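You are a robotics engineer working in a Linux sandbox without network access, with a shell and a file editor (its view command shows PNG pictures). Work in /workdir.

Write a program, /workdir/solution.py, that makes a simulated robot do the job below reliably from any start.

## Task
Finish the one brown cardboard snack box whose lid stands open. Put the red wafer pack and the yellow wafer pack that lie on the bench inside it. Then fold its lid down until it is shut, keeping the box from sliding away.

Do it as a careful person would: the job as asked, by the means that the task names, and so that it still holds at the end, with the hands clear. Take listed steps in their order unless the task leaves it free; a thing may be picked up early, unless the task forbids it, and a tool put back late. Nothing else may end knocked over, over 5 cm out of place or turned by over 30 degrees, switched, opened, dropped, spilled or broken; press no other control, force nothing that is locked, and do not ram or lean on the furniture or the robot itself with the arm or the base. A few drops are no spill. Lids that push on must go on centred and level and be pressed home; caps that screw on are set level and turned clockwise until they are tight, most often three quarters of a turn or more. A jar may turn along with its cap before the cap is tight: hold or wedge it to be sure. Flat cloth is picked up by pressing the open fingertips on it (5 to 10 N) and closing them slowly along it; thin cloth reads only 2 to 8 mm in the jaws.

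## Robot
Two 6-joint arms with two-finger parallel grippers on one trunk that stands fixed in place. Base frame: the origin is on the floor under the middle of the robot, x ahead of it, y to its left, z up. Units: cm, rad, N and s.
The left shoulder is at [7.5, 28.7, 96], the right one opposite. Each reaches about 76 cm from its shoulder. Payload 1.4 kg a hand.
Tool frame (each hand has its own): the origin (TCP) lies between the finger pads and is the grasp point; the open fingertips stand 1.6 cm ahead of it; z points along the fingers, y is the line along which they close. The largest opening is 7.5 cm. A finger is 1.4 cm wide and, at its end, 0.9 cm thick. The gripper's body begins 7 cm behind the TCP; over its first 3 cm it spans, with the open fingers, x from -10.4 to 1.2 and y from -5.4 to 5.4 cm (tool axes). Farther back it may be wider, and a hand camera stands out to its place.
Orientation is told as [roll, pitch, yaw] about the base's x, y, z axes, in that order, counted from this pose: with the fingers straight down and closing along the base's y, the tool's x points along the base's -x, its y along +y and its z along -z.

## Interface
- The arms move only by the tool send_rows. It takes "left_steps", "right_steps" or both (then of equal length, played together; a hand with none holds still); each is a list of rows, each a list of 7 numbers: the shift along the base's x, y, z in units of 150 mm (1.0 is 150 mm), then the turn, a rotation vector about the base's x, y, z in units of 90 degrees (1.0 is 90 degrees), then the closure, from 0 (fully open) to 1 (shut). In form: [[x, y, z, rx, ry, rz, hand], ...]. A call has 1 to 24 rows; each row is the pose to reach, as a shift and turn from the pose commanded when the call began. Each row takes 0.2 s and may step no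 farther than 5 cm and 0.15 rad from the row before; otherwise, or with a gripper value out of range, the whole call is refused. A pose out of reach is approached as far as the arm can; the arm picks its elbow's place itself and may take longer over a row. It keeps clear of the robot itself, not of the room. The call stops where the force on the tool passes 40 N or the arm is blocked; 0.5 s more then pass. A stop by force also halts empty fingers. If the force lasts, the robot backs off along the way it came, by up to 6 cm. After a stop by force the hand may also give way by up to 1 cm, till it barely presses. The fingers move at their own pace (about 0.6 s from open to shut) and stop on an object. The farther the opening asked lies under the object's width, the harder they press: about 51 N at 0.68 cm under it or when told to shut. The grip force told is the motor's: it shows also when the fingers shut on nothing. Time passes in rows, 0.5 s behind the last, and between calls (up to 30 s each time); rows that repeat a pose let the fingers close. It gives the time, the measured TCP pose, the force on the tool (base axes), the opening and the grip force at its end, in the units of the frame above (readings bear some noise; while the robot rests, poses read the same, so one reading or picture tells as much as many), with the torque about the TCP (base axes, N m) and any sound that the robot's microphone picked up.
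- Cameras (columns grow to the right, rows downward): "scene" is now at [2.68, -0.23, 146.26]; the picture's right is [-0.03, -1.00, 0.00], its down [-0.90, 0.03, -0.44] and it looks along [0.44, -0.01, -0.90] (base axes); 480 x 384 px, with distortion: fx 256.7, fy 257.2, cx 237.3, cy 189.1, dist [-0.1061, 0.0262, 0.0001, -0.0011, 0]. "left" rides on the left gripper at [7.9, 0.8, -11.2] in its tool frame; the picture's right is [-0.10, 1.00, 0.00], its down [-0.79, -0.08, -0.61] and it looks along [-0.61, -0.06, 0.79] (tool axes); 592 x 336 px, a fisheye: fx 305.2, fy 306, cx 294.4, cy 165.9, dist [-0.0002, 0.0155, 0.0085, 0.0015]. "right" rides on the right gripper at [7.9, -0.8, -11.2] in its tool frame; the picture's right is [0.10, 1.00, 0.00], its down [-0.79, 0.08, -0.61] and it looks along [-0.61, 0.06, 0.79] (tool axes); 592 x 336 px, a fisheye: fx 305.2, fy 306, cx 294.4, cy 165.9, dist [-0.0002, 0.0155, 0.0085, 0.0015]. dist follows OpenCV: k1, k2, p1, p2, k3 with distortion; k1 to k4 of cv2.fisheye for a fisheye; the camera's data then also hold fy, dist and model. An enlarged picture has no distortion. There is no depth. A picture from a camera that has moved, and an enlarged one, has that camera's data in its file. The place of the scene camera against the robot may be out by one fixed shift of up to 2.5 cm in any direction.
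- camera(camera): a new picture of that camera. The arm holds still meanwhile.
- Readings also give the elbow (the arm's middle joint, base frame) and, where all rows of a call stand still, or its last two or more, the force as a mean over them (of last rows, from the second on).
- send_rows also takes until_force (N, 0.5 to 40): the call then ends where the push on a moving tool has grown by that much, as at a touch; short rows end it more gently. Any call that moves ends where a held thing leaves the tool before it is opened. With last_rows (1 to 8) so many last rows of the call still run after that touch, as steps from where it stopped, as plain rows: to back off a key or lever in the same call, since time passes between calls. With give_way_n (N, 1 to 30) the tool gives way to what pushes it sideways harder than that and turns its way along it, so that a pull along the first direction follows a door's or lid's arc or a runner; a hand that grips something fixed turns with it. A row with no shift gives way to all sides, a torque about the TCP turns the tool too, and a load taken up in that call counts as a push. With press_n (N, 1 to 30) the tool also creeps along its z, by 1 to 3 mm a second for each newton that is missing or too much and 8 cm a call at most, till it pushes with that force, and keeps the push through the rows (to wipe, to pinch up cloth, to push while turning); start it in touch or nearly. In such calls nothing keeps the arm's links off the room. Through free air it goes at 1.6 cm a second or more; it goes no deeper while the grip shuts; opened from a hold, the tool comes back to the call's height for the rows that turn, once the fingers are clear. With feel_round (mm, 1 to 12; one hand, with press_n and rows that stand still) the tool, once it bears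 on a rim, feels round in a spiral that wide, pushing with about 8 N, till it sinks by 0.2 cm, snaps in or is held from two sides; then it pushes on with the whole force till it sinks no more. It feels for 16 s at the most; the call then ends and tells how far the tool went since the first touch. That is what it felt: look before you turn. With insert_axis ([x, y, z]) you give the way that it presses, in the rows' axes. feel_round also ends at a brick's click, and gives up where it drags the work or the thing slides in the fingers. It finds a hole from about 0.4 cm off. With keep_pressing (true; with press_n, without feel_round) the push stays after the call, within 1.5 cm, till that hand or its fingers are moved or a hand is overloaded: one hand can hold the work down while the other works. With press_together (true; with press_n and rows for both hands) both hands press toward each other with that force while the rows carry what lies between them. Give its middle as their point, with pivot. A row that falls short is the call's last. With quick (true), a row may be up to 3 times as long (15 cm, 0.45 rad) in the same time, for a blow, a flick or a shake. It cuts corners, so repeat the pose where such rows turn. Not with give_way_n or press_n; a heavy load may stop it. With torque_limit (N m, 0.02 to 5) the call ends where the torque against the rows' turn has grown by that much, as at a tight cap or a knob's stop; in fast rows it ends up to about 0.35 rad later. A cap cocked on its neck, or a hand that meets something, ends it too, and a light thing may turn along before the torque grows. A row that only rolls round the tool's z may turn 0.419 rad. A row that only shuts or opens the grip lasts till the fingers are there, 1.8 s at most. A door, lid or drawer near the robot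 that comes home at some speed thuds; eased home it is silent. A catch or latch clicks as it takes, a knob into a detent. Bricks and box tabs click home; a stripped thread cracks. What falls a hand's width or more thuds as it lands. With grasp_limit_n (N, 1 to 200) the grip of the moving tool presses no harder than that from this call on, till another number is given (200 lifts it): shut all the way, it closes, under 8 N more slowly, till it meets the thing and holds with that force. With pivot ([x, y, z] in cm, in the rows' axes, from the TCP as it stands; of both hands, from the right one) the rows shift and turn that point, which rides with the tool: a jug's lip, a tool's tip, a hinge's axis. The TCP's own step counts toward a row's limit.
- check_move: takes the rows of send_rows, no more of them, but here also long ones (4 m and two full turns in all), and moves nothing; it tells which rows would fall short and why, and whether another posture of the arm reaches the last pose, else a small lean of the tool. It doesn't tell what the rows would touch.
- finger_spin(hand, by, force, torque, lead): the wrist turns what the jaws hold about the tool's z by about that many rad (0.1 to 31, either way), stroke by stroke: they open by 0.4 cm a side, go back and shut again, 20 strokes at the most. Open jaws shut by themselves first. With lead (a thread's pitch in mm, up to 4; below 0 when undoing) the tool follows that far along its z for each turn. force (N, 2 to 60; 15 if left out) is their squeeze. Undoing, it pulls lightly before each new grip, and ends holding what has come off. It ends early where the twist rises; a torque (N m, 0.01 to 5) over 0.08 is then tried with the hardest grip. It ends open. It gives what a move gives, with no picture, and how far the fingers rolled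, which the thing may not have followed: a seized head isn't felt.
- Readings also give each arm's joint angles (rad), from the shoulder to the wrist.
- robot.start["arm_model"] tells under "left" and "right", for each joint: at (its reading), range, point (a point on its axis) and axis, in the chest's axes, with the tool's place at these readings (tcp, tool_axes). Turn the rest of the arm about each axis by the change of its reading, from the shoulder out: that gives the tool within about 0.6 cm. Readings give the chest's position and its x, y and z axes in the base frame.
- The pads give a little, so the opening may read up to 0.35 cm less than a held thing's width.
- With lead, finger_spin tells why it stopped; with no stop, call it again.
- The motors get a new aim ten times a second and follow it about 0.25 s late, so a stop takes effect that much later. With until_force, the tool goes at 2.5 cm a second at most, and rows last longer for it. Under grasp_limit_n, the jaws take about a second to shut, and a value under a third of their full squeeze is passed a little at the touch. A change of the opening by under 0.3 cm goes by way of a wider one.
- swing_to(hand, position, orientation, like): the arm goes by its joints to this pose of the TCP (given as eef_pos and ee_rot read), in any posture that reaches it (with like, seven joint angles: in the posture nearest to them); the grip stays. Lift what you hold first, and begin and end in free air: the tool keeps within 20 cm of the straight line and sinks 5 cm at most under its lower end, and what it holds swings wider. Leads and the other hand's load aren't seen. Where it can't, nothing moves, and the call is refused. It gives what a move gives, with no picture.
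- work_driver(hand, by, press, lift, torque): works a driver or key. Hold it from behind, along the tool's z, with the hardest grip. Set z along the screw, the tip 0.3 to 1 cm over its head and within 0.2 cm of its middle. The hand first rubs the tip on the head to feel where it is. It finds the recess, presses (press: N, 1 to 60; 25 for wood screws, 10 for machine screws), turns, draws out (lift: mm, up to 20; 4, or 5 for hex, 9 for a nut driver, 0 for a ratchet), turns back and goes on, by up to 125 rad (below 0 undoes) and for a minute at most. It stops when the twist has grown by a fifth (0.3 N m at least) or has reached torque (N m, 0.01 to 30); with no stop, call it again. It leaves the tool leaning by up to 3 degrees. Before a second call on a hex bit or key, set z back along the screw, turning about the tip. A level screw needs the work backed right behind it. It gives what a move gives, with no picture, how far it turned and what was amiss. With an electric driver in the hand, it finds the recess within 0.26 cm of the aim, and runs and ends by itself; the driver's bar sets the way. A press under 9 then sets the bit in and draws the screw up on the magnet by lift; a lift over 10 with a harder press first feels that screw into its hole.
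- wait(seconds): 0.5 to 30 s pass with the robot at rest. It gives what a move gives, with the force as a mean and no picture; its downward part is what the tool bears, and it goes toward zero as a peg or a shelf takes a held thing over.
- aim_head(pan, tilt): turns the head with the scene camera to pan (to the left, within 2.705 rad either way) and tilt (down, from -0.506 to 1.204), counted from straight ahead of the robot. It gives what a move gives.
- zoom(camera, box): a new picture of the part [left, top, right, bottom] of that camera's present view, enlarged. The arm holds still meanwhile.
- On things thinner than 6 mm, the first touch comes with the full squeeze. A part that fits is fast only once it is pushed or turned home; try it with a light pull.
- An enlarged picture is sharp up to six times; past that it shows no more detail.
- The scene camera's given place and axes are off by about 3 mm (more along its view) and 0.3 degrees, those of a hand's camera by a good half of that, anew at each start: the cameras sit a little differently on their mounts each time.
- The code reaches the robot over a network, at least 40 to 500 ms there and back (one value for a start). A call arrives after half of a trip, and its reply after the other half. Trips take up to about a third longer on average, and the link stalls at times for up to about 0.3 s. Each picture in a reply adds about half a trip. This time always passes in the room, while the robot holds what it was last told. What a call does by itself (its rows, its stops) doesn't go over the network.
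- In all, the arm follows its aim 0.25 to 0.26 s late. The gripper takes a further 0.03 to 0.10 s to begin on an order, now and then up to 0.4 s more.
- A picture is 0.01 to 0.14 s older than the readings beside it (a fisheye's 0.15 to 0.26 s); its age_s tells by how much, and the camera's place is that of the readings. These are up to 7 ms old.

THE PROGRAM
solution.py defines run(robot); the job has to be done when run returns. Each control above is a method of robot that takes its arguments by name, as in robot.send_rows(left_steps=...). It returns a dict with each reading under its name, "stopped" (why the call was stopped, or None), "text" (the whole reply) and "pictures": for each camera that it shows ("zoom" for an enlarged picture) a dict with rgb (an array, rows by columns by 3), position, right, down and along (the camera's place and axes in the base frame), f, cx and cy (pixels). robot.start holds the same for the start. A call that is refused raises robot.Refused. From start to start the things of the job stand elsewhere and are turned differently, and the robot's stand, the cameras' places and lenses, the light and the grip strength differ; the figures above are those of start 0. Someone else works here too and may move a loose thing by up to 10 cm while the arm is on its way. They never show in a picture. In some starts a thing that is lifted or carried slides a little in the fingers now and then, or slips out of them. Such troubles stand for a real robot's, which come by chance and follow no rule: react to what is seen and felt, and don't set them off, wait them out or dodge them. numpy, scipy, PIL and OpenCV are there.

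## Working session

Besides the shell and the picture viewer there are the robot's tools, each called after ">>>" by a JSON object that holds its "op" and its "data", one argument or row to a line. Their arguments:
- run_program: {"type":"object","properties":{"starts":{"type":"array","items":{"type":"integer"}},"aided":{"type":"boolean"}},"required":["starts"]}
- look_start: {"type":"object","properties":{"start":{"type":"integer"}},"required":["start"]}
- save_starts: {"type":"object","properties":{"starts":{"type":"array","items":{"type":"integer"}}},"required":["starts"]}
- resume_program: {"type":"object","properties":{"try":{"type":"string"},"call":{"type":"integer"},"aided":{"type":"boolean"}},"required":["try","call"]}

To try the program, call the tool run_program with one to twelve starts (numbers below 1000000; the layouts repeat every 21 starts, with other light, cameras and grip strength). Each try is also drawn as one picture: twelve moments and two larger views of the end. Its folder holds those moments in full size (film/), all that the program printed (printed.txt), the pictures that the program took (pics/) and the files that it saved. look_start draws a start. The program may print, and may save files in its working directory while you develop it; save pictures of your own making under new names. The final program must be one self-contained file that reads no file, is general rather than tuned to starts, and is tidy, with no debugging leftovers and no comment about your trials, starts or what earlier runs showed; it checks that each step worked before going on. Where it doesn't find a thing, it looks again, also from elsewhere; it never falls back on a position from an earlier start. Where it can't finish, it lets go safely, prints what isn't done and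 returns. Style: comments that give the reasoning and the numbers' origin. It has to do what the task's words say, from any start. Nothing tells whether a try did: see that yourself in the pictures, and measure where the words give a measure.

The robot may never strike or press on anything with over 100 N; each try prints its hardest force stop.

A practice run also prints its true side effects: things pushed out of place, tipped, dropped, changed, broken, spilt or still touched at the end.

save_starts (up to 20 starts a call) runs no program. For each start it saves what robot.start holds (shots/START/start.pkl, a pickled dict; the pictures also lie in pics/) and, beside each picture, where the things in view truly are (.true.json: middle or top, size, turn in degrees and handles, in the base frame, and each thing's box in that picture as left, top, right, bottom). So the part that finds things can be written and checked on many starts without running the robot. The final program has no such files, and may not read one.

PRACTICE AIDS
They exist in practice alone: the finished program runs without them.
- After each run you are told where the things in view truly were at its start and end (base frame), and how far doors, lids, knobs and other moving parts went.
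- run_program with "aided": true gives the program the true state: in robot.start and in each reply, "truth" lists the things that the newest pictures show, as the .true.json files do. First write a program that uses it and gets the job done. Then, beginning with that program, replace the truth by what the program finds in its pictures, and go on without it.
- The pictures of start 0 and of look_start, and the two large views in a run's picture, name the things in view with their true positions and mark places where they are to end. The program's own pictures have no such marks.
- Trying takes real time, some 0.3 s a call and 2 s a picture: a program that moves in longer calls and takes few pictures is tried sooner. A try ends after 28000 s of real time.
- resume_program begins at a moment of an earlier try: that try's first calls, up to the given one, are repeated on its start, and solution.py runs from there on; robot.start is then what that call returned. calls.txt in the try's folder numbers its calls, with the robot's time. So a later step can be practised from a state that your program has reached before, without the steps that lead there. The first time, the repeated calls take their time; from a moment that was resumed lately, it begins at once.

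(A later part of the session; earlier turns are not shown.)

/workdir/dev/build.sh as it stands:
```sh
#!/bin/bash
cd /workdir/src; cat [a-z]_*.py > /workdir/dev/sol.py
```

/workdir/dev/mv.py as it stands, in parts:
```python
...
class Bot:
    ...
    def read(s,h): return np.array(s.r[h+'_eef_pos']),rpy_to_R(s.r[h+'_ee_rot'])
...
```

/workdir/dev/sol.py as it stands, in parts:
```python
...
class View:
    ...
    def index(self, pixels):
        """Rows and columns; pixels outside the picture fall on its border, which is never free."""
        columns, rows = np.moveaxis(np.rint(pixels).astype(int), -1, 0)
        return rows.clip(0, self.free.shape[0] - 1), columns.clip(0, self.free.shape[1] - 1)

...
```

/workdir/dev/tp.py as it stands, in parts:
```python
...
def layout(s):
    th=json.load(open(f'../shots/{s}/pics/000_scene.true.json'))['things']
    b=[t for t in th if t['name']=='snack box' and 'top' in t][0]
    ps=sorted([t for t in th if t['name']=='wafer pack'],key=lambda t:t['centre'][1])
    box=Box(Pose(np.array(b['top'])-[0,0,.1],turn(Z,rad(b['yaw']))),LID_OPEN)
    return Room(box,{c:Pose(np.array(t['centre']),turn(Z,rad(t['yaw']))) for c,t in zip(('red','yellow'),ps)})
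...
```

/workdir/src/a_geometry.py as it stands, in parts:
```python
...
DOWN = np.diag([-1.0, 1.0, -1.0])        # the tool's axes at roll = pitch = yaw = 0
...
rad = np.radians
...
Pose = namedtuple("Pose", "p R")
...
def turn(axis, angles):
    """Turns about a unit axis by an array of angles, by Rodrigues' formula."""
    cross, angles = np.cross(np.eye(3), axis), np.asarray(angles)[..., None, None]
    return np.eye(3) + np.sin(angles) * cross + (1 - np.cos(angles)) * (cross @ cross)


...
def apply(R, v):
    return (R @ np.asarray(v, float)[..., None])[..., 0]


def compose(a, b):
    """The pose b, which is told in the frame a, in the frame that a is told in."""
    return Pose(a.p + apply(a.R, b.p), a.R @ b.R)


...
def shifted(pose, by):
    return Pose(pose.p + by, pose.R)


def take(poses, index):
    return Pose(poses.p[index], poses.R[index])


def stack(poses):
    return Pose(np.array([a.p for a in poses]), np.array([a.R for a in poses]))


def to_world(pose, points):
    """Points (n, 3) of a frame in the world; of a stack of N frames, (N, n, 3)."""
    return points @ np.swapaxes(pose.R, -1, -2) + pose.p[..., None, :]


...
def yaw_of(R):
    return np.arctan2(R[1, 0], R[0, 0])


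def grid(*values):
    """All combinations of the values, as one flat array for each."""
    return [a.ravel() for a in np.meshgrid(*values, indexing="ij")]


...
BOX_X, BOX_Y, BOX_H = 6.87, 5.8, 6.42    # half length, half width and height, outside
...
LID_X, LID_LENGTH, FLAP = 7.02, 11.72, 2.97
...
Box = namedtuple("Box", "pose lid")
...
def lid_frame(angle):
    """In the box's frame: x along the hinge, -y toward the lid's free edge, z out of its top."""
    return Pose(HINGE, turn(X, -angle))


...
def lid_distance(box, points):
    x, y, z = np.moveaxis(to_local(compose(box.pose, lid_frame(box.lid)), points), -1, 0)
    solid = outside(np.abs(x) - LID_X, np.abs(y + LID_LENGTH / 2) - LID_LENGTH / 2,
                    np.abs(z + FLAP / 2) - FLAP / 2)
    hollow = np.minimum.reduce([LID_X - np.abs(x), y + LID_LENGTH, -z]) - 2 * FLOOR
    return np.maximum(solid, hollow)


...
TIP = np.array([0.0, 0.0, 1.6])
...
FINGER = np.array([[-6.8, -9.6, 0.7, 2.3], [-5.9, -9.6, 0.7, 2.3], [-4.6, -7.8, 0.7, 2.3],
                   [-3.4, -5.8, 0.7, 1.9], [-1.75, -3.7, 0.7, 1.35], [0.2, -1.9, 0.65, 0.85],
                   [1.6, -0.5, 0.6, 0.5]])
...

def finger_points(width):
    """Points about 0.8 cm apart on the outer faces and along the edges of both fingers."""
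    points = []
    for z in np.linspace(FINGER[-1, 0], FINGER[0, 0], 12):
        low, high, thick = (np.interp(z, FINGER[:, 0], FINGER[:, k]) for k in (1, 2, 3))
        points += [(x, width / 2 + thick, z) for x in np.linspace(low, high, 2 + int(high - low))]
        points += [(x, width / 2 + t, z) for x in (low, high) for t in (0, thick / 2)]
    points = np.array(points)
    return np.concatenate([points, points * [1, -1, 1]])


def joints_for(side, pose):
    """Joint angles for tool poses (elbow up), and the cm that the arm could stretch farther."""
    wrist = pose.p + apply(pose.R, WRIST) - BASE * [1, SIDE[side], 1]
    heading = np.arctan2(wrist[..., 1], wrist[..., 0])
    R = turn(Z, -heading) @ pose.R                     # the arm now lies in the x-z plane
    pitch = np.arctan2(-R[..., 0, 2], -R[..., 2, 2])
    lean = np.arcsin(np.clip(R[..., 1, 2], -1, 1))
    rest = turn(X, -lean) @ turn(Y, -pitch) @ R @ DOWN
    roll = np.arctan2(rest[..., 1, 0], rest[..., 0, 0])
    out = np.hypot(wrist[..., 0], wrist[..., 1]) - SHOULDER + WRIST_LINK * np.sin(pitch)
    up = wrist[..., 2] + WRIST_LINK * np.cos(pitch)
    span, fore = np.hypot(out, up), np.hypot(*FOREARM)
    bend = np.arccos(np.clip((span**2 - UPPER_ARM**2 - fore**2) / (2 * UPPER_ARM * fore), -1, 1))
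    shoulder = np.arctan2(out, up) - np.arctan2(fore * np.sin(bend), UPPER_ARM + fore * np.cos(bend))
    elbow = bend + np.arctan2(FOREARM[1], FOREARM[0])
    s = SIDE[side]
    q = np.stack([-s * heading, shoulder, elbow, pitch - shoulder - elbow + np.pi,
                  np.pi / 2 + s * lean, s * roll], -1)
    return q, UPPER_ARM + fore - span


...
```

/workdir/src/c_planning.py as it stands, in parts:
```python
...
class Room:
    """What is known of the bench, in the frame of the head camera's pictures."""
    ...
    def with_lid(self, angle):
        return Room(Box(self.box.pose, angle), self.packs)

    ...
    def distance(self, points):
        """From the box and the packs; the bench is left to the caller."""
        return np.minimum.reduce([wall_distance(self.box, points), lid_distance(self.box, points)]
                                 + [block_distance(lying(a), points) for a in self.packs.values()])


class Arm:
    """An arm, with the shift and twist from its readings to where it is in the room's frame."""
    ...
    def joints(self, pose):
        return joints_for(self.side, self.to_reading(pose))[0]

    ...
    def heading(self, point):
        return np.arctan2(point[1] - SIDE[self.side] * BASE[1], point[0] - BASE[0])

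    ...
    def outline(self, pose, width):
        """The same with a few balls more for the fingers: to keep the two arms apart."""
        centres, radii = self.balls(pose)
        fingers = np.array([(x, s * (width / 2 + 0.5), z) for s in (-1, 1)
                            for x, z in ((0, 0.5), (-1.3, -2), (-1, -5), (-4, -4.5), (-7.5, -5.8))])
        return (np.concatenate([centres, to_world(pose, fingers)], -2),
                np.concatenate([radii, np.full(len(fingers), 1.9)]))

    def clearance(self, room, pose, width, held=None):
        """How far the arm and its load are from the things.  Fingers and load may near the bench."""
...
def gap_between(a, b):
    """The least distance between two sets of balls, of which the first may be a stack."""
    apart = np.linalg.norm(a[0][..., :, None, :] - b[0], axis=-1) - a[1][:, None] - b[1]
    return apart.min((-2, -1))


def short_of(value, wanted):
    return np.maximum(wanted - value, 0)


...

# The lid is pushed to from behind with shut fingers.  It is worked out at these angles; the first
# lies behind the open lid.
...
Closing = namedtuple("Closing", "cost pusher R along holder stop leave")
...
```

```bash
cd /workdir/src; python3 - <<'E'
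s=open('a_geometry.py').read()
a=s.index('def finger_points'); b=s.index('def joints_for')
s=s[:a]+'''def finger_points(width, step=0.8):
    """Points about a step apart on the outer faces and along the edges of both fingers."""
    points = []
    for z in np.arange(FINGER[-1, 0], FINGER[0, 0], -step):
        low, high, thick = (np.interp(z, FINGER[:, 0], FINGER[:, k]) for k in (1, 2, 3))
        points += [(x, width / 2 + thick, z) for x in np.linspace(low, high, 2 + int((high - low) / step))]
        points += [(x, width / 2 + t, z) for x in (low, high) for t in np.arange(0, thick - step / 4, step)]
    points = np.array(points)
    return np.concatenate([points, points * [1, -1, 1]])


'''+s[b:]
open('a_geometry.py','w').write(s)
s=open('c_planning.py').read()
a=s.index('# The lid is pushed to from behind')
s=s[:a]+'''Closing = namedtuple("Closing", "cost pusher R touch angles holder stop leave")

# The lid is pushed to from behind with shut fingers.  Places for their tips, along the hinge and
# away from it: well out for leverage, but 2.2 cm inside the edges.  Those at the sides serve a lid
# that leans away from the robot, which a hand can only hook from the side.
TOUCHES = [(0, 9.4)] + [(s * x, r) for x, r in ((2.5, 9.4), (4.7, 9.2), (4.7, 7.0)) for s in (-1, 1)]
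SHUT_FINGERS = finger_points(0, 0.4) - TIP


def tool_turns(arm, point):
    """Many orientations for a hand that works near the point, and what their oddness costs."""
    swing, pitch, spin = grid(np.arange(-90, 91, 15), np.arange(10, 81, 10), np.arange(-100, 101, 25))
    R = turn(Z, arm.heading(point) + rad(swing)) @ turn(Y, -rad(pitch))
    R = R @ turn(Z, rad(spin - swing * np.cos(rad(pitch)))) @ DOWN
    return R, 0.5 * (spin / 90) ** 2 + 0.5 * (swing / 80) ** 2


def push_poses(box, R, touch, angles):
    """Tool poses that hold the lid at these angles, and the slant of the touch at each.

    Where the tips cannot lie on the lid, the fingers' side bears on its edge and pushes askew.
    """
    lid = compose(box.pose, lid_frame(angles))
    x, y, z = np.moveaxis(SHUT_FINGERS @ (R.T @ lid.R), -1, 0)
    beyond = np.maximum(np.abs(x + touch[0]) - LID_X, touch[1] - y - LID_LENGTH)
    rise, more = (np.where(beyond < grown, -z, 0).max(-1) for grown in (0, 1))
    tips = np.column_stack([touch[0] + 0 * rise, -touch[1] + 0 * rise, rise])
    return Pose(lid.p + apply(lid.R, tips) - R @ TIP, np.tile(R, (len(angles), 1, 1))), np.arctan(more - rise)


def way_behind(box, first):
    """The two poses by which the fingers get to the first push: back along them, and off the lid."""
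    behind = shifted(first, 1.8 * compose(box.pose, lid_frame(box.lid)).R[:, 2])
    return shifted(behind, -5.0 * first.R[..., 2]), behind


def pushes(arm, room, angles):
    """The best ways for an arm to push the lid through the angles, as (cost, R, touch, poses)."""
    turns, oddness = tool_turns(arm, room.box.pose.p)
    lid, options = compose(room.box.pose, lid_frame(angles[[0, -1]])), []
    for touch in TOUCHES:
        # The last push had better go down the fingers than across them.
        costs = oddness + 0.2 * abs(touch[0]) + 0.3 * (9.4 - touch[1]) + 2 * short_of(-turns[:, 2, 2], 0.75)
        first, last = (Pose(tip - apply(turns, TIP), turns)
                       for tip in to_world(lid, np.array([[touch[0], -touch[1], 1.5]]))[:, 0])
        for k in np.flatnonzero(np.minimum(arm.reach(first), arm.reach(last)) > 0.5):
            slant = np.degrees(push_poses(room.box, turns[k], touch, angles[:1])[1][0])
            # With friction at about 0.5, a push more than 63 degrees askew would jam.
            if slant < 58:
                options.append((costs[k] + (short_of(20, slant) / 20) ** 2, turns[k], touch))
    chosen = []
    for cost, R, touch in sorted(options, key=lambda option: option[0]):
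        poses = push_poses(room.box, R, touch, angles)[0]
        before = stack(way_behind(room.box, take(poses, 0)))
        reach = min(arm.reach(poses).min(), arm.reach(before).min())
        if reach > 0.5 and arm.clearance(room, before, 0).min() > 0.8:
            centres, radii = arm.balls(poses)
            clear = min((np.minimum(room.with_lid(angle).distance(at), at[:, 2] - room.bench) - radii).min()
                        for angle, at in zip(angles, centres))
            if clear > 0.8:
                chosen.append((cost + short_of(clear, 2) + short_of(reach, 2), R, touch, poses))
                if len(chosen) == 40:
                    break
    return chosen


def before_stop(box, stop):
    return shifted(stop, 2.0 * (Z - stop.R[..., 2] - box.pose.R[:, 1]))


def stops(arm, room, angles):
    """Poses with shut fingers against the middle of the front wall, as (cost, pose, at how many of
    the angles the lid is clear of the hand)."""
    box, fingers = room.box, finger_points(0)
    turns, oddness = tool_turns(arm, box.pose.p - BOX_Y * box.pose.R[:, 1])
    seen = (fingers - TIP) @ np.swapaxes(turns, -1, -2) @ box.pose.R
    # The tips stand 2 cm high: over anything flat on the bench and under the lid's flap.
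    ahead = np.where(seen[..., 2] < BOX_H - 2, seen[..., 1], 0).max(1)
    tips = np.column_stack([0 * ahead, -BOX_Y - ahead, 2 + 0 * ahead])
    poses = Pose(to_world(box.pose, tips) - apply(turns, TIP), turns)
    reach = np.minimum(arm.reach(poses), arm.reach(before_stop(box, poses)))
    costs = oddness + short_of(reach, 2) + ahead
    chosen = []
    for k in sorted(np.flatnonzero(reach > 0.5), key=lambda k: costs[k]):
        pose = take(poses, k)
        (centres, radii), points = arm.balls(pose), to_world(pose, fingers)
        clear = (np.minimum(room.distance(centres), centres[:, 2] - room.bench) - radii).min()
        if clear > 1.2 and points[:, 2].min() > room.bench + 1.2:
            free = [min(lid_distance(lid, points).min(), (lid_distance(lid, centres) - radii).min()) > 0.9
                    for lid in (Box(box.pose, angle) for angle in angles)]
            chosen.append((costs[k] + short_of(clear, 3), pose, (free + [False]).index(False)))
            if len(chosen) == 60:
                break
    return chosen


def closing_plan(arms, room, end):
    """Which hand pushes the lid to the angle end and how, and how the other stops the box, or None.

    The push drives the box forward while the lid is upright and hardly at all under 50 degrees.
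    The holder stays as long as there is room for it: up to the angle with the index leave.
    """
    angles = np.linspace(room.box.lid, end, 2 + int((room.box.lid - end) / rad(9)))
    best = None
    for pusher, holder in (arms, arms[::-1]):
        ways = pushes(pusher, room, angles)
        holds = [(*stop, holder.outline(stop[1], 0)) for stop in stops(holder, room, angles)] if ways else []
        for cost, R, touch, poses in ways:
            options = [Closing(cost + 2 + np.degrees(angles[0]) / 5, pusher, R, touch, angles, None, None, 0)]
            sweep = pusher.outline(poses, 0)
            for more, stop, count, balls in holds:
                if best is None or cost + more < best.cost:
                    leave = ((gap_between(sweep, balls) > 2.5)[:count].tolist() + [False]).index(False) - 1
                    if leave > 0:
                        left = np.degrees(angles[leave] - end)
                        options.append(Closing(cost + more + left / 30 + short_of(50, left) / 4,
                                               pusher, R, touch, angles, holder, stop, leave))
            best = min(options + ([best] if best else []), key=lambda option: option.cost)
    return best
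'''
open('c_planning.py','w').write(s)
E
cd ../dev; ./build.sh; cat > tl.py <<'E'
from tp import *
arms=[Arm('left'),Arm('right')]
for s in map(int,sys.argv[1:]) if sys.argv[1:] else range(21):
    room=layout(s); room=Room(room.box,{}); t=time.time()
    c=closing_plan(arms,room,0); t1=time.time()-t
    if c is None: print(s,None); continue
    P,sl=push_poses(room.box,c.R,c.touch,c.angles)
    print(s,f'h{np.degrees(yaw_of(room.box.pose.R@turn(Z,np.pi/2))):.0f} c{c.cost:.1f} {c.pusher.side[0]} z',c.R[:,2],'q',c.pusher.joints(take(P,0))[3:],c.touch,'sl',np.degrees(sl[[0,3,7]]).round(),f'reach {c.pusher.reach(P).min():.1f}',
      *(('stop',c.stop.R[:,2],c.holder.joints(c.stop)[3:],'leave',np.degrees(c.angles[c.leave]).round()) if c.holder else [None]),f'{t1:.1f}',flush=True)
E
python3 tl.py
```

```text
0 h-123 c1.2 r z [ 0.5  0.5 -0.8] q [0.1 1.2 0.2] (0, 9.4) sl [25.  2.  0.] reach 14.5 stop [ 0.1 -0.8 -0.6] [0.1 0.9 0.1] leave 8.0 11.7
1 h-78 c1.0 r z [ 0.4  0.5 -0.8] q [0.5 1.2 0.2] (0, 9.4) sl [16.  0.  0.] reach 2.3 stop [ 0.3 -0.7 -0.6] [0.1 0.8 0.5] leave 8.0 6.8
2 h-28 c1.4 r z [ 0.2  0.6 -0.8] q [0.8 0.9 0.3] (0, 9.4) sl [17.  0.  0.] reach 4.6 stop [ 0.5 -0.6 -0.6] [-0.8  1.7 -1.2] leave 8.0 8.6
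3 h89 c1.1 l z [ 0.4 -0.5 -0.8] q [0.5 1.2 0.2] (0, 9.4) sl [19.  0.  0.] reach 2.2 stop [ 0.3  0.7 -0.6] [0.2 0.8 0.5] leave 8.0 5.4
4 h-21 c2.6 r z [ 0.3  0.8 -0.5] q [ 0.6  0.6 -0.5] (2.5, 9.4) sl [33. 25.  0.] reach 3.5 stop [ 0.7 -0.3 -0.6] [-0.5  1.9 -1.2] leave 8.0 8.3
5 h-66 c1.0 r z [ 0.2  0.6 -0.8] q [0.6 1.  0.1] (0, 9.4) sl [17.  0.  0.] reach 5.6 stop [ 0.6 -0.5 -0.6] [-0.7  1.2  0.7] leave 8.0 15.6
6 h117 c1.3 l z [ 0.4 -0.5 -0.8] q [0.2 1.3 0.2] (0, 9.4) sl [26.  2.  0.] reach 2.8 stop [ 0.1  0.8 -0.6] [ 0.6  0.7 -0.1] leave 8.0 4.1
7 h-81 c0.9 r z [ 0.4  0.5 -0.8] q [0.2 1.1 0. ] (0, 9.4) sl [22.  0.  0.] reach 18.7 stop [ 0.4 -0.6 -0.6] [-0.6  1.2  0.7] leave 8.0 16.1
8 h75 c1.0 l z [ 0.4 -0.5 -0.8] q [0.4 1.2 0.1] (0, 9.4) sl [23.  0.  0.] reach 9.7 stop [ 0.4  0.7 -0.6] [-0.4  1.   0.6] leave 8.0 9.7
9 h-53 c2.1 r z [ 0.6  0.7 -0.5] q [0.1 1.1 0.2] (2.5, 9.4) sl [29. 12.  0.] reach 4.2 stop [ 0.6 -0.4 -0.6] [-0.4  1.2  0.8] leave 8.0 7.2
10 h-112 c1.5 r z [ 0.5  0.4 -0.8] q [0.2 1.4 0.7] (0, 9.4) sl [14.  0.  0.] reach 2.6 stop [ 0.2 -0.7 -0.6] [ 0.6  0.7 -0.1] leave 8.0 5.4
11 h82 c1.0 l z [ 0.5 -0.4 -0.8] q [0.5 1.2 0.2] (0, 9.4) sl [22.  0.  0.] reach 3.3 stop [ 0.3  0.7 -0.6] [0.3 0.9 0.6] leave 8.0 5.6
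12 h-85 c1.3 r z [ 0.6  0.5 -0.6] q [0.3 1.1 0.2] (0, 9.4) sl [11.  0.  0.] reach 3.8 stop [ 0.5 -0.6 -0.6] [0.1 1.  0.7] leave 8.0 4.3
13 h-33 c2.0 r z [ 0.3  0.5 -0.8] q [0.7 1.  0.9] (2.5, 9.4) sl [23.  6.  0.] reach 4.0 stop [ 0.5 -0.6 -0.6] [-0.6  1.4 -1.3] leave 8.0 6.8
14 h26 c2.2 l z [ 0.4 -0.8 -0.5] q [0.2 0.8 0.1] (-2.5, 9.4) sl [25. 25.  0.] reach 4.2 stop [ 0.6  0.4 -0.6] [-0.7  1.7 -1.2] leave 8.0 8.7
15 h-9 c2.8 r z [ 0.3  0.7 -0.6] q [0.4 0.9 1.3] (2.5, 9.4) sl [28. 23. 10.] reach 4.2 stop [ 0.5 -0.6 -0.6] [-0.8  1.4 -0.9] leave 17.0 13.6
16 h98 c1.1 l z [ 0.5 -0.5 -0.8] q [0.2 1.2 0.1] (0, 9.4) sl [20.  0.  0.] reach 11.9 stop [ 0.2  0.7 -0.6] [0.1 0.8 0.5] leave 8.0 7.7
17 h-90 c1.4 r z [ 0.5  0.7 -0.5] q [-0.1  1.1 -0.2] (0, 9.4) sl [9. 0. 0.] reach 2.8 stop [ 0.4 -0.7 -0.6] [0.2 0.9 0.1] leave 8.0 3.9
18 h0 c6.3 l z [ 0.6 -0.7 -0.3] q [-0.2  0.7  1.5] (-4.7, 7.0) sl [46. 42. 36.] reach 3.2 stop [ 0.6  0.5 -0.6] [-0.3  1.6 -0.8] leave 8.0 5.8
19 h-28 c2.3 r z [ 0.4  0.6 -0.6] q [0.4 0.9 0.9] (2.5, 9.4) sl [30.  9.  0.] reach 5.5 stop [ 0.6 -0.5 -0.6] [-0.6  1.7 -1.2] leave 8.0 7.3
20 h-38 c1.7 r z [ 0.4  0.5 -0.8] q [0.7 1.  0.5] (0, 9.4) sl [34.  7.  0.] reach 3.7 stop [ 0.4 -0.6 -0.6] [-0.6  1.4 -1.3] leave 8.0 5.6
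```

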